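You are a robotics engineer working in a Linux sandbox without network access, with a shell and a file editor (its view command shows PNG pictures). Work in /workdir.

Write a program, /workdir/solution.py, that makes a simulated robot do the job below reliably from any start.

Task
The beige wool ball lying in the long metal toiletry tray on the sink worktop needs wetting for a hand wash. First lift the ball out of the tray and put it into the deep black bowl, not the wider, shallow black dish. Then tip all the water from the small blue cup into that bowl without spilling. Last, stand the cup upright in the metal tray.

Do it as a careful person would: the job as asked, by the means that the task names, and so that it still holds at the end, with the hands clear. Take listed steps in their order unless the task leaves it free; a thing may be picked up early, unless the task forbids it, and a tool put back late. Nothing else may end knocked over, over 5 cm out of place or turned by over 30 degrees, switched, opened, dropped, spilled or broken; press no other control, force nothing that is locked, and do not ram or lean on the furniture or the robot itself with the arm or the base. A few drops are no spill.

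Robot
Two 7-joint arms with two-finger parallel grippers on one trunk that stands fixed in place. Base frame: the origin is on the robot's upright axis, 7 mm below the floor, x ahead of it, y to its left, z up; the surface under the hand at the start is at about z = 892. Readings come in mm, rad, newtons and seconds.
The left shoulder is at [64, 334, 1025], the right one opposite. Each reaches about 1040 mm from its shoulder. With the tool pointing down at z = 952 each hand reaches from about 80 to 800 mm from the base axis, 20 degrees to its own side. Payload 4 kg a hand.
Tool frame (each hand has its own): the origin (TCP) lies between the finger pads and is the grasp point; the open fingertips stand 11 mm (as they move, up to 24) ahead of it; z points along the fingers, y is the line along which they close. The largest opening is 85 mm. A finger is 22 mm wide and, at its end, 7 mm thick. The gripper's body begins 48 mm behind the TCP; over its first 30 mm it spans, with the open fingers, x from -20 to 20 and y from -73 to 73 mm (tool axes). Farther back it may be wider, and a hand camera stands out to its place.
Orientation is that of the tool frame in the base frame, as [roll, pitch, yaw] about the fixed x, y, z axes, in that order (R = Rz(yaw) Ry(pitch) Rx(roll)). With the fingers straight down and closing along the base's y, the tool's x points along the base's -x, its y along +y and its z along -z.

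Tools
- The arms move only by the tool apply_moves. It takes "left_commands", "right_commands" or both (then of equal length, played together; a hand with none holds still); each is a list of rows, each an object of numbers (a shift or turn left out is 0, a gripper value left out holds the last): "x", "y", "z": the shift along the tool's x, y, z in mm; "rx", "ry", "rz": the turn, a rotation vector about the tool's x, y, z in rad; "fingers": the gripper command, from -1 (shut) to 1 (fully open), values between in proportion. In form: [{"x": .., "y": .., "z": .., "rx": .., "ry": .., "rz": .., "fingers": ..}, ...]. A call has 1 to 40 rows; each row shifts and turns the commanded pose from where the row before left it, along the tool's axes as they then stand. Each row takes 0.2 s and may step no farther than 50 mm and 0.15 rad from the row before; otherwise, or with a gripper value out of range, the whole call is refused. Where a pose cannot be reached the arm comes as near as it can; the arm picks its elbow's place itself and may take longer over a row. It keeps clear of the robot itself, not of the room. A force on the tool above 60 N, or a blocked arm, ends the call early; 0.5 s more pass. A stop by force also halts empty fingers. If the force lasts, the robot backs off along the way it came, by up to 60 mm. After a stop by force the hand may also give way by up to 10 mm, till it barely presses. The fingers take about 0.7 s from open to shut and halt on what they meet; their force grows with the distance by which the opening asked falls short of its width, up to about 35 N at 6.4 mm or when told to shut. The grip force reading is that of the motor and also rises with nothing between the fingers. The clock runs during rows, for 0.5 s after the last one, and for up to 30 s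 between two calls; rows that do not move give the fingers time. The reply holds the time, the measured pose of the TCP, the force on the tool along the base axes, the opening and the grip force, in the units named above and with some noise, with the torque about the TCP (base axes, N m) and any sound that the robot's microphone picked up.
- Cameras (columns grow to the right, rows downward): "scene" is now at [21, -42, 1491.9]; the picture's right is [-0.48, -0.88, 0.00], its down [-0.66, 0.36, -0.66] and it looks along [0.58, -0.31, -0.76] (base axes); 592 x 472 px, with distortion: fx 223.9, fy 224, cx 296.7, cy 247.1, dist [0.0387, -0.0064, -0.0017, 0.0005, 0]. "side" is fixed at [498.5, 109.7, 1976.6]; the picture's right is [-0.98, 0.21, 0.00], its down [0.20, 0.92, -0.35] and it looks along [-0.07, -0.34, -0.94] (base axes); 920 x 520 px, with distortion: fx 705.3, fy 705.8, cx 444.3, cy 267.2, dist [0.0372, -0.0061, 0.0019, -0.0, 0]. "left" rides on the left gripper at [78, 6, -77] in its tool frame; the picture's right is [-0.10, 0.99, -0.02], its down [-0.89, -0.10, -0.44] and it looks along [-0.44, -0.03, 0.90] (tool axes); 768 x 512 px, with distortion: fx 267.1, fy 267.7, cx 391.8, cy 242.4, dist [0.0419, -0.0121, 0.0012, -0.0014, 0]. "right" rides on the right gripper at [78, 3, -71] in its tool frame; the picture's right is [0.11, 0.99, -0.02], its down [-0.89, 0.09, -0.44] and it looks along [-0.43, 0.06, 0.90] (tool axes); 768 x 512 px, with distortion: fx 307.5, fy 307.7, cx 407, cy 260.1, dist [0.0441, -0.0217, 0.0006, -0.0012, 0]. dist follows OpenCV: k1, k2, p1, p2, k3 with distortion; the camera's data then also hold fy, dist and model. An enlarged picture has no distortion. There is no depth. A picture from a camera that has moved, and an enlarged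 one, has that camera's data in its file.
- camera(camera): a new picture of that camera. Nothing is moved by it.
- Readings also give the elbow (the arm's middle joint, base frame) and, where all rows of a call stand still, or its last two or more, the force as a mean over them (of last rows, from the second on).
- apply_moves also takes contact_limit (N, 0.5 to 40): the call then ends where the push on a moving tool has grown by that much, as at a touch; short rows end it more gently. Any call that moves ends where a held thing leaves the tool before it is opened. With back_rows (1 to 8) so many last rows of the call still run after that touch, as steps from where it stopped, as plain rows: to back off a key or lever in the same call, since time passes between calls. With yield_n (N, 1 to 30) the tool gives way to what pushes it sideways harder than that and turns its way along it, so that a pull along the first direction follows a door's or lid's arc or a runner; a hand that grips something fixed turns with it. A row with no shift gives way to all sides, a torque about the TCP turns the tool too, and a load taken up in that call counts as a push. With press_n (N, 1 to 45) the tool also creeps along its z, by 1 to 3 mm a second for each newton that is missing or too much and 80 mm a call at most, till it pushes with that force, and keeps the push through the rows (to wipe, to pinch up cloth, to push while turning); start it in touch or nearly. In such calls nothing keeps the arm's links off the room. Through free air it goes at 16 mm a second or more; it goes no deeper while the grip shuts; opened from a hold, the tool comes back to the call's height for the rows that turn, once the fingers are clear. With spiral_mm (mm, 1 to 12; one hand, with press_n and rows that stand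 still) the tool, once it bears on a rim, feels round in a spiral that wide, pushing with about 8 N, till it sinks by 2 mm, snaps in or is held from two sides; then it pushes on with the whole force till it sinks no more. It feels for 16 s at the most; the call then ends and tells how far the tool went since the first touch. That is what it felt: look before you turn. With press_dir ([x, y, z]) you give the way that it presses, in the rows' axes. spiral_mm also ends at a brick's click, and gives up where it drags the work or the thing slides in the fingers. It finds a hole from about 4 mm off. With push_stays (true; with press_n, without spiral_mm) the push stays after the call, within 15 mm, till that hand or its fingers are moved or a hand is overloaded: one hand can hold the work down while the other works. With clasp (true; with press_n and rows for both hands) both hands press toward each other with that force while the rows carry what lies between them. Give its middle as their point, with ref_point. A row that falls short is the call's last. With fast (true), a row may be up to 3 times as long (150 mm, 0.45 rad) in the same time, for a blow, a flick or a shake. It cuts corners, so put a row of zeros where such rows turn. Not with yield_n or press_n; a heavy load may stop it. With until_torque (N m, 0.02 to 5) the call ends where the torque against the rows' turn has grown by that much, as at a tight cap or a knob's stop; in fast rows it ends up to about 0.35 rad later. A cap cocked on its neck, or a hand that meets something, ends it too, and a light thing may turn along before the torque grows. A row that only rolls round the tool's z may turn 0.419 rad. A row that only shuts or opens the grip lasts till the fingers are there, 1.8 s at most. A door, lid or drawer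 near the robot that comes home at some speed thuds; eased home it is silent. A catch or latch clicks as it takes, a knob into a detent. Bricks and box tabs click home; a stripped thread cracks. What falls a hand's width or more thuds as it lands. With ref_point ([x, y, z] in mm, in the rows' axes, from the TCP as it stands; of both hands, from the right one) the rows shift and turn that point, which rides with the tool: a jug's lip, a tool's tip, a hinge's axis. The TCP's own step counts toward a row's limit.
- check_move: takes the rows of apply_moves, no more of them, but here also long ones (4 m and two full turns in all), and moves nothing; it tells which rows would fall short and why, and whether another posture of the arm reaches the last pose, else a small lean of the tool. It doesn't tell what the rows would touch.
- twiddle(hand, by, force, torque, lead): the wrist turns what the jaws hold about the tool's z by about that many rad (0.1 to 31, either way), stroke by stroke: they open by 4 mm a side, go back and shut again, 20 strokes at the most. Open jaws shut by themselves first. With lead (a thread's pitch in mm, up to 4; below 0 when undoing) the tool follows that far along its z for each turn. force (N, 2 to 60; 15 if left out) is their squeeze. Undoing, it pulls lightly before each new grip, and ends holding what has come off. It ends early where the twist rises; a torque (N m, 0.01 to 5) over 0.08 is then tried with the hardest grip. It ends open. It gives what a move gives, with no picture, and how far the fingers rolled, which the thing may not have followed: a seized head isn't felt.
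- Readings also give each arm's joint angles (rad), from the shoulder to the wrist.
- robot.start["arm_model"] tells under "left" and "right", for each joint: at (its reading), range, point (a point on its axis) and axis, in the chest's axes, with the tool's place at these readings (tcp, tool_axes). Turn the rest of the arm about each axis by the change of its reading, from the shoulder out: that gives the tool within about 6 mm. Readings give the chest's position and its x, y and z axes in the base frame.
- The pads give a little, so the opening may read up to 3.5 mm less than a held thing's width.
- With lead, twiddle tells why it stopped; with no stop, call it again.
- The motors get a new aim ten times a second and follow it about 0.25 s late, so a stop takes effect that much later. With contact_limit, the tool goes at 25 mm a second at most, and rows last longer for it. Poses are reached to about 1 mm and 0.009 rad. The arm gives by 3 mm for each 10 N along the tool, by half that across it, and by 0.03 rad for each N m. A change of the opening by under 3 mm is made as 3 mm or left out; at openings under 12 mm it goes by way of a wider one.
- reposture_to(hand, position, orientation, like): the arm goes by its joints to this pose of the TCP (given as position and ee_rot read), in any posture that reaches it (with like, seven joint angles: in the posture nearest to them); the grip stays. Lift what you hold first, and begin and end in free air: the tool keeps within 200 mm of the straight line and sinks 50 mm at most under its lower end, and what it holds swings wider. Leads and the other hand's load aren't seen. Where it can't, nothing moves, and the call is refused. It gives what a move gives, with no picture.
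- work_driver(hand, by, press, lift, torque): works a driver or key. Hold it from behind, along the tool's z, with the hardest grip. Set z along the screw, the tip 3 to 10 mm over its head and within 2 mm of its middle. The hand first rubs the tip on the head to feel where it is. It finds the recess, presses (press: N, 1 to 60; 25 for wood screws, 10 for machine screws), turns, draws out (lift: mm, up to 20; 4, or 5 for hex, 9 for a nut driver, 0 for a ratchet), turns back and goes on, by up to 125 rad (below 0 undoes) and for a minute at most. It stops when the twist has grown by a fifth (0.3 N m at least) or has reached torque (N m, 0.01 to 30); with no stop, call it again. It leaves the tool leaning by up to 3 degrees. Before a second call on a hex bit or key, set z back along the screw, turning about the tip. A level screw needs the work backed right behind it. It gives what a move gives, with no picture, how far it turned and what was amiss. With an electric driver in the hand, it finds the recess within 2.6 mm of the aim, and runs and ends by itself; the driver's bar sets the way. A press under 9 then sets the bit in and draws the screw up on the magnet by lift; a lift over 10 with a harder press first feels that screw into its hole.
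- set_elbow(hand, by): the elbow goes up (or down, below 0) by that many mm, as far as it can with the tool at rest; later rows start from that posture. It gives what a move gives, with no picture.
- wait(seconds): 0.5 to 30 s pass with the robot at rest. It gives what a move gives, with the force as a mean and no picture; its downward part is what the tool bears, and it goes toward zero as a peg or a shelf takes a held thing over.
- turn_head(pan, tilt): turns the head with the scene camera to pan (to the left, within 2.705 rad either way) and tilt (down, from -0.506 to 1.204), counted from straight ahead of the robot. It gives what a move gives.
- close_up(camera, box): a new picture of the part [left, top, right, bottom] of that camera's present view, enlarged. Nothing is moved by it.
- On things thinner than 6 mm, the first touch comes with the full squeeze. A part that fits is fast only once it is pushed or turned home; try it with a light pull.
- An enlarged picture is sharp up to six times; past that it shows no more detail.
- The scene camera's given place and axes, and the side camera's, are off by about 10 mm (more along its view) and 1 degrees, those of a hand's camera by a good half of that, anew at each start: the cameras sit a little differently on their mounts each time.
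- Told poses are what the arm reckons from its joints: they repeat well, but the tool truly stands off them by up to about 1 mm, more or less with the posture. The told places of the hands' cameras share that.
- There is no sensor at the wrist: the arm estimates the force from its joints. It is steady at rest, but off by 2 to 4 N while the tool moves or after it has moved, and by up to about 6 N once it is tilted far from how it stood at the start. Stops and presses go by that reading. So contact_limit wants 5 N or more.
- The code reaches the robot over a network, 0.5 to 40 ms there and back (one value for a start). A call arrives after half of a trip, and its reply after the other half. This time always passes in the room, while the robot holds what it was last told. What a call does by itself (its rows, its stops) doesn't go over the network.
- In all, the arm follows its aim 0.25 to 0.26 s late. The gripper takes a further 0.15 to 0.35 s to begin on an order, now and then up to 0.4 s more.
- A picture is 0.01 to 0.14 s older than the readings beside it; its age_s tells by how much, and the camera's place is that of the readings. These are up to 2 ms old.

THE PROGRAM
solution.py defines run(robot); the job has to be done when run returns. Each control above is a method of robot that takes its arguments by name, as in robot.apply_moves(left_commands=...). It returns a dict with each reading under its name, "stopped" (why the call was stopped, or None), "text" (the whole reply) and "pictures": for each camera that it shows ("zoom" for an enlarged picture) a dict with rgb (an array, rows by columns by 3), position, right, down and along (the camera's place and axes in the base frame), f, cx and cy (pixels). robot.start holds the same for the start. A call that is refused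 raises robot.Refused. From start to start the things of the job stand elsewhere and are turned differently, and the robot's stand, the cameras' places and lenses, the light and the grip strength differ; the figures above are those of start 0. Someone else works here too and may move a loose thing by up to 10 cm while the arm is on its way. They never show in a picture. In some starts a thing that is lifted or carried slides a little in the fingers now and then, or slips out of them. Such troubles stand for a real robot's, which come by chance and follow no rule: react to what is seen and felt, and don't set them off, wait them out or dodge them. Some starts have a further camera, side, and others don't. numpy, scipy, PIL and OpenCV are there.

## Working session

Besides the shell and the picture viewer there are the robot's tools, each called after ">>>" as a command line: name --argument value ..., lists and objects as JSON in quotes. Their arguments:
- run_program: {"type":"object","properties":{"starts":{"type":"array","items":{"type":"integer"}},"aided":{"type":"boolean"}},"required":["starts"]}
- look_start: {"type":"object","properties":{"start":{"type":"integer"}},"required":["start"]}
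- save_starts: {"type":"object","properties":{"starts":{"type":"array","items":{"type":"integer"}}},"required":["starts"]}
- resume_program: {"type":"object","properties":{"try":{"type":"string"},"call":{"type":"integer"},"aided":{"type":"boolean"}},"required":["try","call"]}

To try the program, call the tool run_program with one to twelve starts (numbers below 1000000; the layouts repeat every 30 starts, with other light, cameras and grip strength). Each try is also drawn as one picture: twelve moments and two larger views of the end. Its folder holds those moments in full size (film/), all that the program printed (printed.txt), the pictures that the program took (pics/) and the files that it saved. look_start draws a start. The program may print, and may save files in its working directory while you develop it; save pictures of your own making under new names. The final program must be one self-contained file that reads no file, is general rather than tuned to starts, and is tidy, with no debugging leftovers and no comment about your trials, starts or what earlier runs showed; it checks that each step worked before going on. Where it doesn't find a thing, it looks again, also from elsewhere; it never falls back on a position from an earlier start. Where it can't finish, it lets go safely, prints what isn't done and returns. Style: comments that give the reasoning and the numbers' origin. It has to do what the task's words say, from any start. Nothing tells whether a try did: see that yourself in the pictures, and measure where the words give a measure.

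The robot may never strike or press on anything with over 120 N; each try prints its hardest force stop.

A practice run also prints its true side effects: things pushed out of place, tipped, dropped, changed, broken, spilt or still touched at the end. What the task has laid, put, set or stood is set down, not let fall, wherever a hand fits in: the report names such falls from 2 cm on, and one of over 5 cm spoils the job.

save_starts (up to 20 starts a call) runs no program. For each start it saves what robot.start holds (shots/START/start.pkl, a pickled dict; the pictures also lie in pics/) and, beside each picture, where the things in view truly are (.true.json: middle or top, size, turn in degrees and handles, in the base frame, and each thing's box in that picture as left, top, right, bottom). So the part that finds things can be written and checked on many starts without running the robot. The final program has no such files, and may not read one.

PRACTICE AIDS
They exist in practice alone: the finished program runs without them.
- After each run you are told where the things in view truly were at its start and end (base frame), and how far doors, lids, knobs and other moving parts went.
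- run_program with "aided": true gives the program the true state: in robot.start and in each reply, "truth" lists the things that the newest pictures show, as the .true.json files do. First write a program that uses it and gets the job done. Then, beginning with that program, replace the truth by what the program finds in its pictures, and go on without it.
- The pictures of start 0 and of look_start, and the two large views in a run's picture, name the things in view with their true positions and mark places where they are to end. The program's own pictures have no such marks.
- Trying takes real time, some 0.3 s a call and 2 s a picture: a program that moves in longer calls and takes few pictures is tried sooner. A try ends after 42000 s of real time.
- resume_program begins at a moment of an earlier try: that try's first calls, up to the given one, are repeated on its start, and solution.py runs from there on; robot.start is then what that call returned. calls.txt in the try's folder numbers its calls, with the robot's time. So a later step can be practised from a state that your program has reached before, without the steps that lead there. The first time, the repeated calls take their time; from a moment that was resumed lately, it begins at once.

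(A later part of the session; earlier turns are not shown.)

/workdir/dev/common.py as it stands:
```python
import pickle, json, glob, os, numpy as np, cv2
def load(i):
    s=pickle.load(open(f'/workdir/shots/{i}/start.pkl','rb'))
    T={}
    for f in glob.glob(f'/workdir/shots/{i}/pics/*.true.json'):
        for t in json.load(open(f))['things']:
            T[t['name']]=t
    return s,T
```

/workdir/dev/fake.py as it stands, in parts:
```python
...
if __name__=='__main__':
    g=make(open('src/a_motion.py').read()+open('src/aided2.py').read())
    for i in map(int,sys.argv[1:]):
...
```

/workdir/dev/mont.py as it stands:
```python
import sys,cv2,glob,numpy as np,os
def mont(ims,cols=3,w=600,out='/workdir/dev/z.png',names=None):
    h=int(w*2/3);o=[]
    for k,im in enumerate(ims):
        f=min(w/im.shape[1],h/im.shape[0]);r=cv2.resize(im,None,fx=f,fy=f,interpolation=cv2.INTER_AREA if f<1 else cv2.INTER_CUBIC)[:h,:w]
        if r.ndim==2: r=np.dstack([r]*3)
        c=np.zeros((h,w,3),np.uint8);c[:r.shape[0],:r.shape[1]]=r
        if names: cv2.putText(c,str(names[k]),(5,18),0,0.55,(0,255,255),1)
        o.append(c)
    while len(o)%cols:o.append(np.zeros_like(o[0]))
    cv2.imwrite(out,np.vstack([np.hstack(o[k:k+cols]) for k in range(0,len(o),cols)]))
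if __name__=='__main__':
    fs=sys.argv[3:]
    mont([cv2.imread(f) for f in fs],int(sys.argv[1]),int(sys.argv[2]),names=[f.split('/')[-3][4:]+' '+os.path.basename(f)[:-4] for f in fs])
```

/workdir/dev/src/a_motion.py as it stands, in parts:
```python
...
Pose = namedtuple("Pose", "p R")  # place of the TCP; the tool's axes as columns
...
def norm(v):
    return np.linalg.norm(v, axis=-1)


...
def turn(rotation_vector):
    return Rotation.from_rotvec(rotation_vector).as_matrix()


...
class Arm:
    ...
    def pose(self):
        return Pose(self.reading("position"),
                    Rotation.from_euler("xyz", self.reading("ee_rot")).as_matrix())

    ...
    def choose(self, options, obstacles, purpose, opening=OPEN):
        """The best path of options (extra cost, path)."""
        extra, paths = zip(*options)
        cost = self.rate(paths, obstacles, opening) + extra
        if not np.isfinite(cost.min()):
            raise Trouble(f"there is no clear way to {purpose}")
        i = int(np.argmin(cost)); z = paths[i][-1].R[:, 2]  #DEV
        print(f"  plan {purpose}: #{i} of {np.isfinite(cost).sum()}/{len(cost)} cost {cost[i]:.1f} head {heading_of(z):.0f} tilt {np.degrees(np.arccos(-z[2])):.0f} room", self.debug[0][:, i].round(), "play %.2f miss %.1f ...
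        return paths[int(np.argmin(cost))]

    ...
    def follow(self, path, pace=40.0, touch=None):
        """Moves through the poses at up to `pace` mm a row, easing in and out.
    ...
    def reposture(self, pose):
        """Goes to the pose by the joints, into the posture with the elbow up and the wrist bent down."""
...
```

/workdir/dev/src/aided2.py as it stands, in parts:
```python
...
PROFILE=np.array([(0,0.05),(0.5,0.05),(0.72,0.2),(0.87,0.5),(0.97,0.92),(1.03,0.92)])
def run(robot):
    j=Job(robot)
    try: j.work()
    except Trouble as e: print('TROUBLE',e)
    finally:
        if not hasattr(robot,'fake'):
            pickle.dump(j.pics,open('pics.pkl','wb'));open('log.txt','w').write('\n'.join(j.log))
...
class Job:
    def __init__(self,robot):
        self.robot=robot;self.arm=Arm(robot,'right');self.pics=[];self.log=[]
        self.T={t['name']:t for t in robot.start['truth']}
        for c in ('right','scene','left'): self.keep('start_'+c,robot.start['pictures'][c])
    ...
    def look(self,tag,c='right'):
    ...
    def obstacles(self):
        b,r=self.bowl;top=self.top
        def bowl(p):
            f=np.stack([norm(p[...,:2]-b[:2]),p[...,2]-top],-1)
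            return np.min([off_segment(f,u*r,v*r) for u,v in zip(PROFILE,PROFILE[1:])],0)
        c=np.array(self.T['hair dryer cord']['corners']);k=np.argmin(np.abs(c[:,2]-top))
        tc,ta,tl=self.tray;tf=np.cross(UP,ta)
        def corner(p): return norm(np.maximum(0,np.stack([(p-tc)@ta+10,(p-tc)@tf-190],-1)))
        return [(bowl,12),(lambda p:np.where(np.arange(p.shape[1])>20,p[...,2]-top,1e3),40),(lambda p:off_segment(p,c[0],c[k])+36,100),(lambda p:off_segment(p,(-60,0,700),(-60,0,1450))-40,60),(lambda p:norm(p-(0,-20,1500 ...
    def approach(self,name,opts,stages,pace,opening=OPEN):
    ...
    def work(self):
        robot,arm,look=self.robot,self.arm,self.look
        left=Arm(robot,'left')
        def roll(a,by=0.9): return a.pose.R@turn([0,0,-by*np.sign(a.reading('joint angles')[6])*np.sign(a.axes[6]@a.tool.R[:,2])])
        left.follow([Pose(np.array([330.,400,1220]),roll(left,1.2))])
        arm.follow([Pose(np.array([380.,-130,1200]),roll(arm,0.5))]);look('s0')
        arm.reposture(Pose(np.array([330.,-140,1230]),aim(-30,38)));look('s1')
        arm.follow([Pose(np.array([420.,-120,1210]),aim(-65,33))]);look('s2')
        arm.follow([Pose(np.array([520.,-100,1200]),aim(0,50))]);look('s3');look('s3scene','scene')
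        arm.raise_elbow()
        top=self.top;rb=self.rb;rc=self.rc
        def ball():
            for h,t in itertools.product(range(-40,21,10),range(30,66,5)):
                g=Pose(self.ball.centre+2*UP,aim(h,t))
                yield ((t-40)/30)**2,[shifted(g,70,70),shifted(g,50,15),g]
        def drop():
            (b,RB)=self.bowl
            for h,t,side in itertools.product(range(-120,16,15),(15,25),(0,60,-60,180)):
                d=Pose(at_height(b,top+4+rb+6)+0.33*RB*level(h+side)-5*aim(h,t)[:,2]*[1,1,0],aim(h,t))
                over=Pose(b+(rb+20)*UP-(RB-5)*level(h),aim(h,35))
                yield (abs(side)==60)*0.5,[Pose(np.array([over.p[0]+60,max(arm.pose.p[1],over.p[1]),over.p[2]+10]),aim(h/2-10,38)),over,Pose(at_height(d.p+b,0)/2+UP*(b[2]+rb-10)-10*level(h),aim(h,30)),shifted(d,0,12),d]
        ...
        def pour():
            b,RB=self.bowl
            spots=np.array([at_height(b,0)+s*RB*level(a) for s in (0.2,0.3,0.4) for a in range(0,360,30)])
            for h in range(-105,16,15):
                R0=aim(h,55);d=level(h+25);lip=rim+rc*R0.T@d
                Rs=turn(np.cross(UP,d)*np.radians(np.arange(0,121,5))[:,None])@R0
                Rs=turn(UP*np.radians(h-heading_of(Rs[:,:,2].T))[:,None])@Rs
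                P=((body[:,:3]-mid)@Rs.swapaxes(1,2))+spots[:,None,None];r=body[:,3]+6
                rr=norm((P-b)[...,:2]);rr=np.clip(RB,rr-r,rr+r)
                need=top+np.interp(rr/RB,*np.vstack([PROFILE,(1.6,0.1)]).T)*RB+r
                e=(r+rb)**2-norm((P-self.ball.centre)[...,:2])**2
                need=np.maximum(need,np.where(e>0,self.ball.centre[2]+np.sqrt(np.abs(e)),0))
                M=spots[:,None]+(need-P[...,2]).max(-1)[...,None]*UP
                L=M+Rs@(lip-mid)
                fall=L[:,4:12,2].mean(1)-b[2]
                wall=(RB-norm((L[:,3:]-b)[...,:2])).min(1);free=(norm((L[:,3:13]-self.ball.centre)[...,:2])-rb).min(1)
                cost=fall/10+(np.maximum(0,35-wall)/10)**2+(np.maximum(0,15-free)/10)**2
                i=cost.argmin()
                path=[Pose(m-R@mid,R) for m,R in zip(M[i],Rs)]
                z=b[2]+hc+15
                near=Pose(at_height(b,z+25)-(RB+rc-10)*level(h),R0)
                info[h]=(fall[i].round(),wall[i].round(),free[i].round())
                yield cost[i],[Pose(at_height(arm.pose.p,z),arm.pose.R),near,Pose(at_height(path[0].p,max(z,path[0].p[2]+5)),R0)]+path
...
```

```bash
cd /workdir/dev; python3 - <<'E'
s=open('src/aided2.py').read()
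a=s.index("        def roll(a,by");b=s.index("        arm.reposture(")
s=s[:a]+'''        for a,p in ((left,(330.,400,1220)),(arm,(380.,-130,1200))):
            a.follow(a.choose([(0,[Pose(np.array(p),a.pose.R@turn([0,0,r]))]) for r in (-1.2,-.6,0,.6,1.2)],[(lambda p:norm(p-(0,-20,1500))-70,40)],'aside'))
        look('s0')
'''+s[b:]
s=s.replace("np.where(np.arange(p.shape[1])>20,p[...,2]-top,1e3)","np.where((np.arange(p.shape[1])>20)&(p[...,0]>150),p[...,2]-top,1e3)")
s=s.replace("(15,25),(0,60,-60,180)):","(15,22,30),(0,60,-60,180)):")
open('src/aided2.py','w').write(s)
E
python3 fake.py $(seq 0 19) 2>&1 | grep -v "^touch\|^t \|^cpu\|ball off" | sed 's/np.float64//g; s/  plan //; s/ miss 0.[01]//' | cut -c1-170
```

```text
== start 0
aside: #0 of 3/5 cost 1.8 head 90 tilt 0 room [186.] play 0.11 travel 1.2
aside: #4 of 4/5 cost 2.4 head 90 tilt 0 room [87.] play 0.08 travel 1.5
ball: #11 of 48/56 cost 0.4 head -30 tilt 45 room [167. 113. 202. 168. 100.  47.] play 0.82 travel 1.9
drop: #32 of 50/120 cost 0.6 head -90 tilt 30 room [ 11. 142. 115.  81.  49.  78.] play 0.48 travel 2.5
cup: #4 of 4/15 cost 0.6 head -70 tilt 55 room [ 16.  77.  86.  91.  50. 203.] play 0.26 travel 1.6
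pour: #5 of 5/9 cost 1.0 head -30 tilt 69 room [ 14.  77. 102.  77.  58. 149.] play 0.19 travel 6.3
fall wall free ((-8.0), (36.0), (30.0))
tray: #0 of 9/13 cost 0.4 head -40 tilt 55 room [ 55.  81. 177.  85. 117.  32.] play 0.32 travel 2.2
== start 1
aside: #0 of 3/5 cost 2.7 head 90 tilt 0 room [214.] play 0.07 travel 1.4
aside: #0 of 2/5 cost 0.7 head 90 tilt 0 room [190.] play 0.19 travel 0.8
ball: #11 of 48/56 cost 0.4 head -30 tilt 45 room [201. 113. 224. 170. 103.  47.] play 0.82 travel 2.0
drop: #44 of 39/120 cost 5.5 head -75 tilt 30 room [ 11. 141.  30. 100.  51.  73.] play 0.45 travel 2.4
cup: #3 of 9/15 cost 0.3 head -80 tilt 55 room [ 37.  77. 101.  59.  42. 149.] play 0.37 travel 1.5
pour: #3 of 5/9 cost 5.1 head -60 tilt 69 room [ 7. 49. 54. 64. 44. 65.] play 0.33 travel 5.7
fall wall free ((3.0), (32.0), (17.0))
tray: #0 of 8/13 cost 0.4 head -40 tilt 55 room [ 57.  81. 100. 204. 142.  32.] play 0.43 travel 2.1
== start 2
aside: #0 of 3/5 cost 0.9 head -90 tilt 0 room [322.] play 0.17 travel 1.0
aside: #4 of 5/5 cost 0.8 head -90 tilt 0 room [242.] play 0.21 travel 2.1
ball: #19 of 26/56 cost 0.6 head -20 tilt 45 room [ 92.  85. 173. 175. 107.  28.] play 0.43 travel 2.9
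drop: #56 of 35/120 cost 0.4 head -60 tilt 30 room [ 13. 108. 162. 147. 109.  52.] play 0.55 travel 2.2
cup: #5 of 9/15 cost 0.2 head -60 tilt 55 room [ 38.  77. 201. 112.  68. 188.] play 0.29 travel 1.2
pour: #6 of 6/9 cost 0.8 head -15 tilt 69 room [ 11.  94. 139. 118.  73.  75.] play 0.40 travel 7.7
fall wall free ((-13.0), (28.0), (34.0))
tray: #4 of 8/13 cost 0.6 head -20 tilt 55 room [ 50.  81. 140. 148.  85.  29.] play 0.47 travel 3.0
== start 3
aside: #3 of 4/5 cost 0.7 head 90 tilt 0 room [121.] play 0.19 travel 0.8
aside: #0 of 3/5 cost 0.9 head -6 tilt 0 room [82.] play 0.18 travel 1.0
ball: #19 of 32/56 cost 0.6 head -20 tilt 45 room [190.  92. 205. 177. 109.  30.] play 0.54 travel 2.7
drop: #52 of 42/120 cost 5.8 head -60 tilt 22 room [ 12. 115.  28. 127.  72.  57.] play 0.66 travel 3.0
cup: #6 of 13/15 cost 0.9 head -50 tilt 55 room [ 38.  77.  74. 156.  96. 150.] play 0.73 travel 1.1
pour: #1 of 8/9 cost 5.2 head -90 tilt 69 room [ 10.  53.  65. 166. 106.  34.] play 0.33 travel 4.8
fall wall free ((8.0), (25.0), (5.0))
tray: #3 of 11/13 cost 0.8 head -25 tilt 55 room [ 62.  81. 136. 252. 191.  34.] play 0.21 travel 2.5
== start 4
aside: #0 of 3/5 cost 1.9 head 90 tilt 0 room [159.] play 0.11 travel 1.3
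aside: #0 of 2/5 cost 1.6 head 168 tilt 0 room [68.] play 0.13 travel 1.1
ball: #3 of 38/56 cost 0.4 head -40 tilt 45 room [126. 113. 202. 166.  99.  28.] play 0.82 travel 1.8
drop: #32 of 50/120 cost 0.5 head -90 tilt 30 room [ 11. 141. 132. 114.  69.  65.] play 0.55 travel 2.2
cup: #3 of 9/15 cost 0.2 head -80 tilt 55 room [ 36.  77. 183. 104.  62. 162.] play 0.32 travel 1.2
pour: #5 of 6/9 cost 1.7 head -30 tilt 69 room [ 14.  75. 148. 109.  66.  98.] play 0.14 travel 7.2
fall wall free ((-9.0), (36.0), (30.0))
tray: #0 of 9/13 cost 0.6 head -40 tilt 55 room [ 54.  81. 168. 133. 129.  31.] play 0.24 travel 2.1
== start 5
aside: #0 of 2/5 cost 1.5 head 90 tilt 0 room [367.] play 0.13 travel 0.9
aside: #1 of 3/5 cost 2.4 head -11 tilt 0 room [56.] play 0.08 travel 0.8
ball: #19 of 42/56 cost 0.4 head -20 tilt 45 room [ 83. 114. 208. 179. 110.  26.] play 0.82 travel 1.9
drop: #44 of 40/120 cost 0.5 head -75 tilt 30 room [ 11. 142. 149. 115.  75.  51.] play 0.63 travel 2.2
cup: #3 of 9/15 cost 0.2 head -80 tilt 55 room [ 32.  77. 140. 114.  67. 155.] play 0.36 travel 1.2
pour: #5 of 6/9 cost 1.0 head -30 tilt 69 room [ 13.  80. 145. 119.  71.  64.] play 0.35 travel 6.8
fall wall free ((-9.0), (27.0), (33.0))
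tray: #1 of 9/13 cost 0.4 head -35 tilt 55 room [ 52.  81. 169. 171. 139.  32.] play 0.39 travel 2.0
== start 6
aside: #3 of 4/5 cost 0.7 head -16 tilt 0 room [123.] play 0.19 travel 0.8
aside: #0 of 3/5 cost 1.1 head -39 tilt 0 room [72.] play 0.16 travel 0.9
ball: #36 of 20/56 cost 0.7 head 0 tilt 50 room [137.  62. 160. 181. 113.  39.] play 0.44 travel 3.0
drop: #44 of 38/120 cost 5.6 head -75 tilt 30 room [ 13.  89.  28. 175. 135.  53.] play 0.50 travel 2.5
cup: #6 of 9/15 cost 0.7 head -50 tilt 55 room [ 39.  77.  80. 129.  75. 152.] play 0.35 travel 1.6
pour: #3 of 7/9 cost 5.2 head -60 tilt 69 room [  8.  65.  45. 139.  83.  85.] play 0.45 travel 5.0
fall wall free ((2.0), (35.0), (18.0))
tray: #5 of 7/13 cost 0.8 head -15 tilt 55 room [ 62.  59.  83. 232. 159.  33.] play 0.35 travel 2.5
== start 7
aside: #0 of 3/5 cost 1.3 head -90 tilt 0 room [224.] play 0.15 travel 1.3
aside: #3 of 4/5 cost 0.7 head 90 tilt 0 room [118.] play 0.19 travel 0.8
ball: #19 of 55/56 cost 0.4 head -20 tilt 45 room [ 99. 113. 226. 163.  97.  48.] play 0.82 travel 2.0
drop: #56 of 40/120 cost 0.5 head -60 tilt 30 room [ 10. 141. 148.  98.  77.  57.] play 0.81 travel 1.8
cup: #2 of 9/15 cost 0.3 head -90 tilt 55 room [ 36.  77. 134. 107.  71. 159.] play 0.36 travel 1.3
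pour: #5 of 6/9 cost 3.4 head -30 tilt 69 room [  6.  46. 139. 103.  56.  85.] play 0.41 travel 6.5
fall wall free ((-1.0), (32.0), (22.0))
tray: #2 of 10/13 cost 0.4 head -30 tilt 55 room [ 54.  82. 173. 171. 119.  30.] play 0.44 travel 1.9
== start 8
aside: #3 of 4/5 cost 0.7 head -17 tilt 0 room [123.] play 0.19 travel 0.8
aside: #0 of 3/5 cost 1.2 head -90 tilt 0 room [72.] play 0.15 travel 0.9
ball: #27 of 23/56 cost 0.6 head -10 tilt 45 room [ 85.  72. 159. 173. 105.  26.] play 0.51 travel 2.7
drop: #68 of 35/120 cost 0.4 head -45 tilt 30 room [ 13. 139. 164.  99.  58.  46.] play 0.59 travel 2.2
cup: #6 of 9/15 cost 0.3 head -50 tilt 55 room [ 39.  77. 142.  89.  49. 209.] play 0.28 travel 1.5
pour: #7 of 6/9 cost 0.8 head -0 tilt 69 room [ 14.  96. 122.  99.  61.  96.] play 0.38 travel 8.4
fall wall free ((-12.0), (29.0), (36.0))
tray: #6 of 8/13 cost 0.4 head -10 tilt 55 room [ 51.  81. 123. 193. 133.  26.] play 0.45 travel 2.2
== start 9
aside: #3 of 4/5 cost 0.7 head 39 tilt 0 room [118.] play 0.19 travel 0.8
aside: #0 of 3/5 cost 1.3 head -90 tilt 0 room [170.] play 0.14 travel 0.8
ball: #19 of 29/56 cost 0.6 head -20 tilt 45 room [ 77.  64. 135. 186. 117.  25.] play 0.66 travel 2.7
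drop: #56 of 35/120 cost 0.5 head -60 tilt 30 room [ 14. 134. 160. 121.  74.  40.] play 0.54 travel 2.4
cup: #6 of 8/15 cost 0.3 head -50 tilt 55 room [ 40.  77. 164. 121.  69. 211.] play 0.33 travel 1.5
pour: #6 of 7/9 cost 0.5 head -15 tilt 69 room [ 11.  94. 130. 131.  83. 106.] play 0.42 travel 7.6
fall wall free ((-12.0), (31.0), (38.0))
tray: #3 of 9/13 cost 0.4 head -25 tilt 55 room [ 49.  68. 127. 203. 153.  29.] play 0.49 travel 2.2
== start 10
aside: #3 of 4/5 cost 0.6 head -17 tilt 0 room [241.] play 0.20 travel 0.5
aside: #0 of 2/5 cost 0.6 head 172 tilt 0 room [192.] play 0.20 travel 0.8
ball: #2 of 40/56 cost 0.4 head -40 tilt 40 room [177. 122. 210. 165.  99.  27.] play 0.82 travel 1.9
drop: #56 of 28/120 cost 3.9 head -60 tilt 30 room [ 10. 140.  47. 112.  58.  56.] play 0.24 travel 3.0
cup: #1 of 7/15 cost 0.3 head -100 tilt 55 room [ 35.  77.  96.  62.  41. 163.] play 0.39 travel 1.5
pour: #3 of 5/9 cost 4.5 head -60 tilt 69 room [ 8. 42. 68. 65. 38. 56.] play 0.29 travel 5.4
fall wall free ((7.0), (31.0), (9.0))
tray: #0 of 8/13 cost 0.4 head -40 tilt 55 room [ 55.  81. 117. 177. 125.  29.] play 0.34 travel 2.1
== start 11
aside: #0 of 3/5 cost 1.4 head 90 tilt 0 room [162.] play 0.14 travel 1.2
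aside: #3 of 5/5 cost 0.5 head 90 tilt 0 room [117.] play 0.21 travel 0.9
ball: #11 of 40/56 cost 0.4 head -30 tilt 45 room [ 90. 113. 227. 176. 108.  26.] play 0.81 travel 1.9
drop: #44 of 48/120 cost 0.6 head -75 tilt 30 room [ 11. 141. 146. 125.  81.  54.] play 0.76 travel 2.0
cup: #3 of 9/15 cost 0.3 head -80 tilt 55 room [ 36.  77. 190.  75.  48. 155.] play 0.32 travel 1.4
pour: #4 of 6/9 cost 2.8 head -45 tilt 69 room [  7.  51. 166.  79.  50.  74.] play 0.45 travel 5.9
fall wall free ((-1.0), (30.0), (25.0))
tray: #0 of 8/13 cost 0.4 head -40 tilt 55 room [ 53.  81. 184. 194. 134.  31.] play 0.50 travel 1.8
== start 12
aside: #3 of 4/5 cost 0.7 head -16 tilt 0 room [120.] play 0.19 travel 0.8
aside: #0 of 3/5 cost 0.4 head -90 tilt 0 room [142.] play 0.23 travel 0.9
ball: #19 of 46/56 cost 0.5 head -20 tilt 45 room [190. 116. 182. 178. 110.  48.] play 0.84 travel 2.2
drop: #40 of 49/120 cost 5.8 head -75 tilt 22 room [ 12. 140.  28. 106.  54.  70.] play 0.65 travel 2.8
cup: #6 of 9/15 cost 0.5 head -50 tilt 55 room [ 39.  77.  89.  60.  57. 177.] play 0.30 travel 1.7
pour: #4 of 6/9 cost 5.7 head -45 tilt 69 room [ 12.  84.  34.  80.  78. 102.] play 0.22 travel 7.0
fall wall free ((-5.0), (30.0), (29.0))
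tray: #1 of 10/13 cost 1.3 head -35 tilt 55 room [ 61.  81.  71. 194. 149.  37.] play 0.34 travel 2.2
== start 13
aside: #0 of 3/5 cost 1.1 head 90 tilt 0 room [190.] play 0.16 travel 1.0
aside: #4 of 5/5 cost 1.7 head 90 tilt 0 room [76.] play 0.12 travel 1.6
ball: #19 of 48/56 cost 0.4 head -20 tilt 45 room [130. 114. 200. 158.  93.  27.] play 0.83 travel 1.8
drop: #44 of 40/120 cost 0.5 head -75 tilt 30 room [ 11. 142. 107.  78.  56.  56.] play 0.59 travel 2.1
cup: #2 of 8/15 cost 0.3 head -90 tilt 55 room [ 23.  77.  94. 103.  62. 155.] play 0.29 travel 1.2
pour: #5 of 6/9 cost 0.9 head -30 tilt 69 room [ 12.  77.  95. 103.  62.  79.] play 0.36 travel 6.3
fall wall free ((-10.0), (27.0), (33.0))
tray: #3 of 10/13 cost 0.4 head -25 tilt 55 room [ 55.  81. 152. 113. 107.  30.] play 0.43 travel 2.0
== start 14
aside: #0 of 3/5 cost 3.0 head -50 tilt 0 room [218.] play 0.05 travel 1.4
aside: #4 of 5/5 cost 0.9 head 73 tilt 0 room [87.] play 0.19 travel 1.4
ball: #11 of 48/56 cost 0.4 head -30 tilt 45 room [ 99. 114. 212. 164.  98.  38.] play 0.82 travel 1.8
drop: #44 of 50/120 cost 0.5 head -75 tilt 30 room [ 11. 142. 146. 106.  65.  59.] play 0.69 travel 2.0
cup: #3 of 9/15 cost 0.3 head -80 tilt 55 room [ 37.  77. 191.  78.  48. 150.] play 0.32 travel 1.4
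pour: #5 of 5/9 cost 1.4 head -30 tilt 69 room [ 13.  77. 159.  84.  51.  60.] play 0.22 travel 7.4
fall wall free ((-10.0), (27.0), (33.0))
tray: #0 of 9/13 cost 0.5 head -40 tilt 55 room [ 53.  81. 171. 160. 132.  34.] play 0.26 travel 2.0
== start 15
aside: #0 of 3/5 cost 2.2 head -90 tilt 0 room [222.] play 0.09 travel 1.5
aside: #0 of 2/5 cost 0.6 head -90 tilt 0 room [202.] play 0.20 travel 0.8
ball: #11 of 40/56 cost 0.4 head -30 tilt 45 room [174. 113. 235. 166. 100.  35.] play 0.81 travel 1.8
drop: #56 of 39/120 cost 3.3 head -60 tilt 30 room [ 10. 141.  49.  99.  51.  60.] play 0.35 travel 2.6
cup: #3 of 10/15 cost 0.3 head -80 tilt 55 room [ 36.  77. 108.  74.  54. 180.] play 0.39 travel 1.5
pour: #3 of 5/9 cost 5.1 head -60 tilt 69 room [ 6. 42. 76. 75. 45. 91.] play 0.39 travel 5.2
fall wall free ((3.0), (27.0), (12.0))
tray: #0 of 8/13 cost 0.4 head -40 tilt 55 room [ 55.  81. 126. 184. 121.  31.] play 0.45 travel 2.1
== start 16
aside: #3 of 4/5 cost 0.7 head -12 tilt 0 room [120.] play 0.19 travel 0.8
aside: #0 of 3/5 cost 1.0 head 8 tilt 0 room [73.] play 0.16 travel 0.9
ball: #19 of 34/56 cost 0.6 head -20 tilt 45 room [115.  84. 194. 189. 120.  48.] play 0.60 travel 2.8
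drop: #44 of 36/120 cost 0.6 head -75 tilt 30 room [ 13. 107. 142. 120.  72.  68.] play 0.49 travel 2.8
cup: #4 of 7/15 cost 0.3 head -70 tilt 55 room [ 39.  77. 127. 139.  77. 253.] play 0.29 travel 1.6
pour: #5 of 8/9 cost 0.5 head -30 tilt 69 room [ 14.  96. 141. 152.  92. 161.] play 0.39 travel 6.8
fall wall free ((-12.0), (29.0), (36.0))
tray: #2 of 9/13 cost 0.5 head -30 tilt 55 room [ 52.  80. 190. 174. 138.  35.] play 0.48 travel 2.4
== start 17
aside: #0 of 3/5 cost 2.6 head 90 tilt 0 room [168.] play 0.07 travel 1.3
aside: #0 of 2/5 cost 0.7 head -90 tilt 0 room [193.] play 0.19 travel 0.8
ball: #11 of 48/56 cost 0.4 head -30 tilt 45 room [ 94. 114. 201. 172. 104.  40.] play 0.82 travel 1.9
drop: #44 of 50/120 cost 0.5 head -75 tilt 30 room [ 11. 142. 151. 111.  70.  66.] play 0.69 travel 2.1
cup: #1 of 7/15 cost 0.2 head -100 tilt 55 room [ 23.  77. 115. 140.  85. 169.] play 0.29 travel 1.2
pour: #5 of 6/9 cost 1.1 head -30 tilt 69 room [ 13.  80. 120. 138.  77.  73.] play 0.27 travel 7.3
fall wall free ((-10.0), (27.0), (33.0))
tray: #1 of 10/13 cost 0.4 head -35 tilt 55 room [ 51.  81. 160. 166. 139.  33.] play 0.31 travel 1.9
== start 18
aside: #3 of 4/5 cost 0.7 head 11 tilt 0 room [121.] play 0.19 travel 0.8
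aside: #0 of 3/5 cost 1.1 head 28 tilt 0 room [73.] play 0.16 travel 0.9
ball: #27 of 29/56 cost 0.6 head -10 tilt 45 room [144.  70. 176. 192. 124.  42.] play 0.61 travel 2.9
drop: #27 of 44/120 cost 3.5 head -90 tilt 15 room [  8.  91.  57. 146.  94.  52.] play 0.41 travel 2.7
cup: #5 of 9/15 cost 0.3 head -60 tilt 55 room [ 41.  77. 139. 127.  71. 166.] play 0.30 travel 1.4
pour: #1 of 6/9 cost 7.4 head -90 tilt 69 room [  6.  98.  31. 134.  75. 129.] play 0.22 travel 5.4
fall wall free ((-14.0), (31.0), (22.0))
tray: #5 of 10/13 cost 1.9 head -15 tilt 55 room [ 62.  80. 160. 247. 179.  25.] play 0.13 travel 3.3
== start 19
aside: #0 of 3/5 cost 3.3 head -90 tilt 0 room [191.] play 0.04 travel 1.2
aside: #0 of 2/5 cost 0.7 head 90 tilt 0 room [190.] play 0.19 travel 0.8
ball: #19 of 50/56 cost 0.4 head -20 tilt 45 room [125. 113. 230. 164.  98.  45.] play 0.82 travel 1.7
drop: #44 of 50/120 cost 0.6 head -75 tilt 30 room [ 10. 141. 111.  79.  53.  73.] play 0.65 travel 2.1
cup: #3 of 5/15 cost 0.8 head -80 tilt 55 room [ 15.  77.  77.  95.  56. 159.] play 0.38 travel 1.3
pour: #5 of 5/9 cost 1.7 head -30 tilt 69 room [ 15.  71.  89. 100.  59.  88.] play 0.21 travel 6.7
fall wall free ((-2.0), (35.0), (24.0))
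tray: #1 of 10/13 cost 0.4 head -35 tilt 55 room [ 54.  82. 153. 126. 124.  31.] play 0.29 travel 2.0
```

```bash
cd /workdir/dev; sed -i 's/        print(f"  plan {purpose}/        dev(f"  plan {purpose}/' src/a_motion.py
python3 - <<'E'
s=open('src/aided2.py').read()
s=s.replace("def run(robot):","LOG=[]\ndef dev(*a): LOG.append(' '.join(map(str,a)))\ndef run(robot):").replace("self.log=[]","self.log=LOG")
s=s.replace("info[h]=(fall[i].round(),wall[i].round(),free[i].round())","info[h]=np.round([h,fall[i],wall[i],free[i]])")
open('src/aided2.py','w').write(s)
E
cat src/a_motion.py src/aided2.py > ../solution.py; python3 fake.py 2
```

```text
== start 2
ball off [ 14. -25. -44.]
fall wall free [-15. -13.  28.  34.]
touch False [-0.  0. -4.]
t 91.2
cpu 0.8
```

>>> run_program --starts '[2,3,4,7]' --aided true

```text
start 2: the program ran to its end; ended at 110 s after 66 calls; force stops 0; side effects: none; picture: runs/013_start2/film.png
truly, at the start (base frame, mm): wool dryer ball middle [905.0, -157.0, 990.0], turned -88.0 degrees; black bowl middle [594.0, -202.0, 995.0], turned -179.0 degrees; detergent cup middle [417.0, -111.0, 967.0], turned 97.0 degrees; silver tray middle [916.0, -234.0, 960.0], turned -179.0 degrees; hair dryer cord middle [418.0, -327.0, 977.0]; hair drawer middle [518.0, -256.0, 816.0], slid to 0.0 (shut 0.0, open 384.0); hair dryer stand middle [764.0, -320.0, 1244.0], turned -179.0 degrees
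truly, at the end (base frame, mm): wool dryer ball middle [602.0, -223.0, 991.0], turned -127.0 degrees; black bowl middle [594.0, -202.0, 995.0], turned -179.0 degrees; detergent cup middle [912.0, -157.0, 971.0], turned 125.0 degrees; silver tray middle [916.0, -234.0, 960.0], turned -179.0 degrees; hair oil bottle middle [909.0, -265.0, 1025.0], turned -109.0 degrees; hand cream tube middle [924.0, -326.0, 1044.0], turned -124.0 degrees; hair dryer stand middle [764.0, -320.0, 1244.0], turned -179.0 degrees; cold tap middle [938.0, 171.0, 994.0], turned to 0.0 degrees (shut 0.0, open 120.0); faucet spout middle [876.0, 229.0, 1056.0], turned to 0.0 degrees (shut -40.0, open 40.0); hair drawer middle [518.0, -256.0, 816.0], slid to 0.0 (shut 0.0, open 384.0)
truly, parts that move: hair drawer slides from 0 (shut) to 384 (open) mm: 0 at the start, 0 to 0 on the way, 0 at the end; cold tap turns from 0 (shut) to 120 (open) degrees: 0 at the start, 0 to 0 on the way, 0 at the end; faucet spout turns from -40 (shut) to 40 (open) degrees: 0 at the start, 0 to 0 on the way, 0 at the end
ball_done    moved wool dryer ball [610.0, -228.0, 993.0] [604.0, -220.0, 991.0] tilt 0 rel [ 32.7   0.7 148.2]
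ball off [ 10. -18. -48.]
fall wall free [-30. -12.  29.  28.]
touch False [ 0.5  -0.06 -3.12]
end    moved detergent cup [914.0, -158.0, 978.0] [912.0, -157.0, 971.0] tilt 0 rel [-62.6  -0.7 126. ]
t 110.2

start 3: the program ran to its end; ended at 121 s after 81 calls; force stops 0; side effects: none; picture: runs/013_start3/film.png
truly, at the start (base frame, mm): wool dryer ball middle [899.0, -170.0, 988.0], turned 29.0 degrees; black bowl middle [539.0, -401.0, 993.0], turned 171.0 degrees; detergent cup middle [553.0, -196.0, 965.0], turned -2.0 degrees; silver tray middle [901.0, -246.0, 958.0], turned -175.0 degrees; hair dryer cord middle [412.0, -377.0, 975.0]; hair drawer middle [506.0, -298.0, 814.0], slid to 0.0 (shut 0.0, open 384.0); hair dryer stand middle [757.0, -343.0, 1242.0], turned -175.0 degrees
truly, at the end (base frame, mm): wool dryer ball middle [557.0, -430.0, 990.0], turned -8.0 degrees; black bowl middle [539.0, -401.0, 993.0], turned 171.0 degrees; detergent cup middle [896.0, -171.0, 969.0], turned 23.0 degrees; silver tray middle [902.0, -246.0, 958.0], turned -175.0 degrees; hair oil bottle middle [896.0, -277.0, 1027.0], turned -105.0 degrees; hand cream tube middle [916.0, -337.0, 1055.0], turned -120.0 degrees; hair dryer stand middle [757.0, -343.0, 1242.0], turned -175.0 degrees; cold tap middle [892.0, 160.0, 992.0], turned to 0.0 degrees (shut 0.0, open 120.0); faucet spout middle [826.0, 212.0, 1054.0], turned to 0.0 degrees (shut -40.0, open 40.0); hot tap middle [881.0, 287.0, 992.0], turned to 0.0 degrees (shut 0.0, open 120.0)
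truly, parts that move: hair drawer slides from 0 (shut) to 384 (open) mm: 0 at the start, 0 to 0 on the way, 0 at the end; cold tap turns from 0 (shut) to 120 (open) degrees: 0 at the start, 0 to 0 on the way, 0 at the end; faucet spout turns from -40 (shut) to 40 (open) degrees: 0 at the start, 0 to 0 on the way, 0 at the end; hot tap turns from 0 (shut) to 120 (open) degrees: 0 at the start, 0 to 0 on the way, 0 at the end; washing machine power button slides from 0 (shut) to 4 (open) mm: -0 at the start, -0 to -0 on the way, -0 at the end
T a move was stopped: stopped in row 5 (right hand): the held thing left the tool; the commanded pose is now the measured one right joints allow a turn about the tool's z of: [2.269, -4.014]
chest position: [0.1, -0.1, 1024.7]
chest axes: [[1.0, 0.0, 0.0], [0.0, 1.0, 0.0], [0.0, 0.0, 1.0]]
head pan, tilt: [-0.642, 0.712]
stopped in row 5 (right hand): the held thing left the tool; the commanded pose is now the measured one
lost    moved wool dryer ball [901.0, -171.0, 989.0] [903.0, -165.0, 988.0] tilt 0 rel [-27.2  -5.5  54. ]
ball_done    moved wool dryer ball [555.0, -427.0, 990.0] [557.0, -430.0, 990.0] tilt 30 rel [ 44.9  -0.8 155.4]
ball off [ 18. -29. -47.]
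fall wall free [-45.  -5.  37.  17.]
touch True [1.29 0.27 1.86]
t 121.1

start 4: the program ran to its end; ended at 110 s after 66 calls; force stops 0; side effects: none; picture: runs/013_start4/film.png
truly, at the start (base frame, mm): wool dryer ball middle [775.0, -270.0, 920.0], turned 62.0 degrees; black bowl middle [452.0, -274.0, 925.0], turned 82.0 degrees; detergent cup middle [298.0, -203.0, 899.0], turned 6.0 degrees; silver tray middle [779.0, -338.0, 892.0], turned 177.0 degrees; hair dryer cord middle [312.0, -396.0, 908.0]; hair dryer switch middle [608.0, -409.0, 1450.0], slid to 0.0 (shut 0.0, open 23.0); hair dryer stand middle [632.0, -410.0, 1156.0], turned 177.0 degrees; hair dryer middle [645.0, -401.0, 1446.0], turned 159.0 degrees
truly, at the end (base frame, mm): wool dryer ball middle [458.0, -295.0, 921.0], turned 27.0 degrees; black bowl middle [452.0, -274.0, 925.0], turned 82.0 degrees; detergent cup middle [784.0, -269.0, 903.0], turned 36.0 degrees; silver tray middle [779.0, -338.0, 892.0], turned 177.0 degrees; hair oil bottle middle [770.0, -366.0, 958.0], turned -113.0 degrees; hand cream tube middle [780.0, -424.0, 972.0], turned -128.0 degrees; hair dryer stand middle [632.0, -410.0, 1156.0], turned 177.0 degrees; cold tap middle [823.0, 34.0, 924.0], turned to 0.0 degrees (shut 0.0, open 120.0); faucet spout middle [769.0, 90.0, 981.0], turned to 0.0 degrees (shut -40.0, open 40.0); hot tap middle [829.0, 151.0, 924.0], turned to 0.0 degrees (shut 0.0, open 120.0); hair drawer middle [408.0, -336.0, 759.0], slid to 0.0 (shut 0.0, open 356.0)
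truly, parts that move: hair dryer switch slides from 0 (shut) to 23 (open) mm: 0 at the start, 0 to 0 on the way, 0 at the end; faucet spout turns from -40 (shut) to 40 (open) degrees: 0 at the start, 0 to 0 on the way, 0 at the end; cold tap turns from 0 (shut) to 120 (open) degrees: 0 at the start, 0 to 0 on the way, 0 at the end; hot tap turns from 0 (shut) to 120 (open) degrees: 0 at the start, 0 to 0 on the way, 0 at the end; hair drawer slides from 0 (shut) to 356 (open) mm: 0 at the start, 0 to 0 on the way, 0 at the end
ball_done    moved wool dryer ball [460.0, -300.0, 922.0] [458.0, -294.0, 921.0] tilt 0 rel [ 29.6  -1.  141. ]
ball off [  6. -20. -45.]
fall wall free [-30. -14.  27.  30.]
touch False [ 0.11 -0.38 -0.01]
t 110.0

start 7: the program ran to its end; ended at 109 s after 66 calls; force stops 0; side effects: none; picture: runs/013_start7/film.png
truly, at the start (base frame, mm): wool dryer ball middle [818.0, -127.0, 895.0], turned 109.0 degrees; black bowl middle [533.0, -210.0, 899.0], turned -174.0 degrees; detergent cup middle [321.0, -216.0, 873.0], turned 18.0 degrees; silver tray middle [832.0, -219.0, 867.0], turned -174.0 degrees; hair dryer cord middle [382.0, -338.0, 882.0]; faucet spout middle [757.0, 204.0, 955.0], turned to 0.0 degrees (shut -40.0, open 40.0); hair dryer switch middle [673.0, -307.0, 1418.0], slid to 0.0 (shut 0.0, open 23.0); hair dryer middle [709.0, -294.0, 1414.0], turned 168.0 degrees
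truly, at the end (base frame, mm): wool dryer ball middle [542.0, -226.0, 896.0], turned 72.0 degrees; black bowl middle [533.0, -210.0, 899.0], turned -174.0 degrees; detergent cup middle [825.0, -152.0, 877.0], turned 68.0 degrees; silver tray middle [832.0, -219.0, 867.0], turned -174.0 degrees; hair oil bottle middle [828.0, -248.0, 930.0], turned -104.0 degrees; hand cream tube middle [847.0, -302.0, 951.0], turned -119.0 degrees; hair dryer stand middle [698.0, -305.0, 1127.0], turned -174.0 degrees; cold tap middle [818.0, 157.0, 898.0], turned to 0.0 degrees (shut 0.0, open 120.0); faucet spout middle [757.0, 204.0, 955.0], turned to 0.0 degrees (shut -40.0, open 40.0); hot tap middle [807.0, 273.0, 898.0], turned to 0.0 degrees (shut 0.0, open 120.0); hair dryer middle [709.0, -294.0, 1414.0], turned 168.0 degrees; hair drawer middle [468.0, -266.0, 735.0], slid to 0.0 (shut 0.0, open 352.0)
truly, parts that move: faucet spout turns from -40 (shut) to 40 (open) degrees: 0 at the start, 0 to 0 on the way, 0 at the end; hair dryer switch slides from 0 (shut) to 23 (open) mm: 0 at the start, 0 to 0 on the way, 0 at the end; cold tap turns from 0 (shut) to 120 (open) degrees: 0 at the start, 0 to 0 on the way, 0 at the end; hot tap turns from 0 (shut) to 120 (open) degrees: 0 at the start, 0 to 0 on the way, 0 at the end; hair drawer slides from 0 (shut) to 352 (open) mm: 0 at the start, 0 to 0 on the way, 0 at the end; washing machine power button slides from 0 (shut) to 4 (open) mm: -0 at the start, -0 to -0 on the way, -0 at the end
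ball_done    moved wool dryer ball [546.0, -233.0, 897.0] [542.0, -226.0, 896.0] tilt 0 rel [ 26.9   1.1 137. ]
ball off [  9. -16. -44.]
fall wall free [-60.   3.  29.  14.]
pour_b    moved detergent cup [557.0, -196.0, 951.0] [556.0, -197.0, 970.0] tilt 118 rel [-16.   -0.2  19.4]
touch True [ 0.16 -0.53  1.6 ]
end    moved detergent cup [826.0, -153.0, 880.0] [825.0, -152.0, 877.0] tilt 0 rel [-73.2  -0.  140.3]
t 109.4
```

```bash
cd /workdir; grep -A200 "plan cup" runs/013_start7/log.txt | sed 's/ q \[.*//' | cut -c1-140; echo; grep -A22 "plan ball" runs/013_start3/log.txt | sed 's/ q \[.*//' | cut -c1-140 | head -30; echo; grep -A200 "cup_grip" runs/013_start2/log.txt | sed 's/ q \[.*//' | cut -c1-140
```

```text
grep: runs/013_start7/log.txt: No such file or directory
grep: runs/013_start3/log.txt: No such file or directory
grep: runs/013_start2/log.txt: No such file or directory
```

```bash
cd /workdir; ls -la runs/013_start7 runs/013_start3; tail -30 runs/013_start7/calls.txt | cut -c1-200; df -h . | tail -1
```

```text
runs/013_start3:
total 1432
drwxr-xr-x  4 agent agent    4096 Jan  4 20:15 .
drwxr-xr-x 18 agent agent    4096 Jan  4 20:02 ..
-rw-r--r--  1 agent agent    1597 Jan  1  1970 calls.txt
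drwxr-xr-x  2 agent agent    4096 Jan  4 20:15 film
-rw-r--r--  1 agent agent 1416973 Jan  1  1970 film.png
drwxr-xr-x  2 agent agent    4096 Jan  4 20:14 pics
-rw-r--r--  1 agent agent     746 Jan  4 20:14 printed.txt
-rw-r--r--  1 agent agent   20941 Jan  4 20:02 solution.py

runs/013_start7:
total 1472
drwxr-xr-x  4 agent agent    4096 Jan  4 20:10 .
drwxr-xr-x 18 agent agent    4096 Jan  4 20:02 ..
-rw-r--r--  1 agent agent    1304 Jan  1  1970 calls.txt
drwxr-xr-x  2 agent agent    4096 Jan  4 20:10 film
-rw-r--r--  1 agent agent 1455711 Jan  1  1970 film.png
drwxr-xr-x  2 agent agent    4096 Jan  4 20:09 pics
-rw-r--r--  1 agent agent     427 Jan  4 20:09 printed.txt
-rw-r--r--  1 agent agent   20941 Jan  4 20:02 solution.py
37 54.7 s camera
38 57.5 s apply_moves
39 57.5 s camera
40 59.0 s apply_moves
41 59.0 s camera
42 60.6 s apply_moves
43 60.6 s camera
44 65.7 s apply_moves
45 65.7 s camera
46 68.5 s apply_moves
47 68.5 s camera
48 70.0 s apply_moves
49 78.6 s apply_moves
50 79.7 s apply_moves
51 79.7 s camera
52 86.1 s apply_moves
53 87.6 s apply_moves
54 87.6 s camera
55 95.0 s apply_moves
56 95.0 s camera
57 96.1 s set_elbow
58 100.0 s apply_moves
59 100.0 s camera
60 102.0 s apply_moves
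61 102.0 s camera
62 105.5 s apply_moves
63 105.5 s camera
64 106.9 s apply_moves
65 109.4 s apply_moves
66 109.4 s camera
/dev/vda        252G  1.9G   80G   3% /
```

```bash
cd /workdir; ls runs/013_start7/pics | tr '\n' ' '; cat runs/013_start7/pics/054_right.json; python3 dev/mont.py 4 480 $(ls runs/013_start7/pics/*right.png | tail -12)
```

```text
000_left.json 000_left.png 000_right.json 000_right.png 000_scene.json 000_scene.png 000_side.json 000_side.png 004_right.json 004_right.png 007_right.json 007_right.png 009_right.json 009_right.png 012_right.json 012_right.png 013_scene.json 013_scene.png 016_right.json 016_right.png 019_right.json 019_right.png 021_right.json 021_right.png 023_right.json 023_right.png 026_right.json 026_right.png 028_right.json 028_right.png 030_right.json 030_right.png 034_right.json 034_right.png 038_right.json 038_right.png 042_right.json 042_right.png 045_right.json 045_right.png 047_right.json 047_right.png 049_right.json 049_right.png 052_right.json 052_right.png 055_right.json 055_right.png 057_right.json 057_right.png 062_right.json 062_right.png 066_right.json 066_right.png 069_right.json 069_right.png 073_right.json 073_right.png 075_right.json 075_right.png 078_right.json 078_right.png 081_right.json 081_right.png cat: runs/013_start7/pics/054_right.json: No such file or directory
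```

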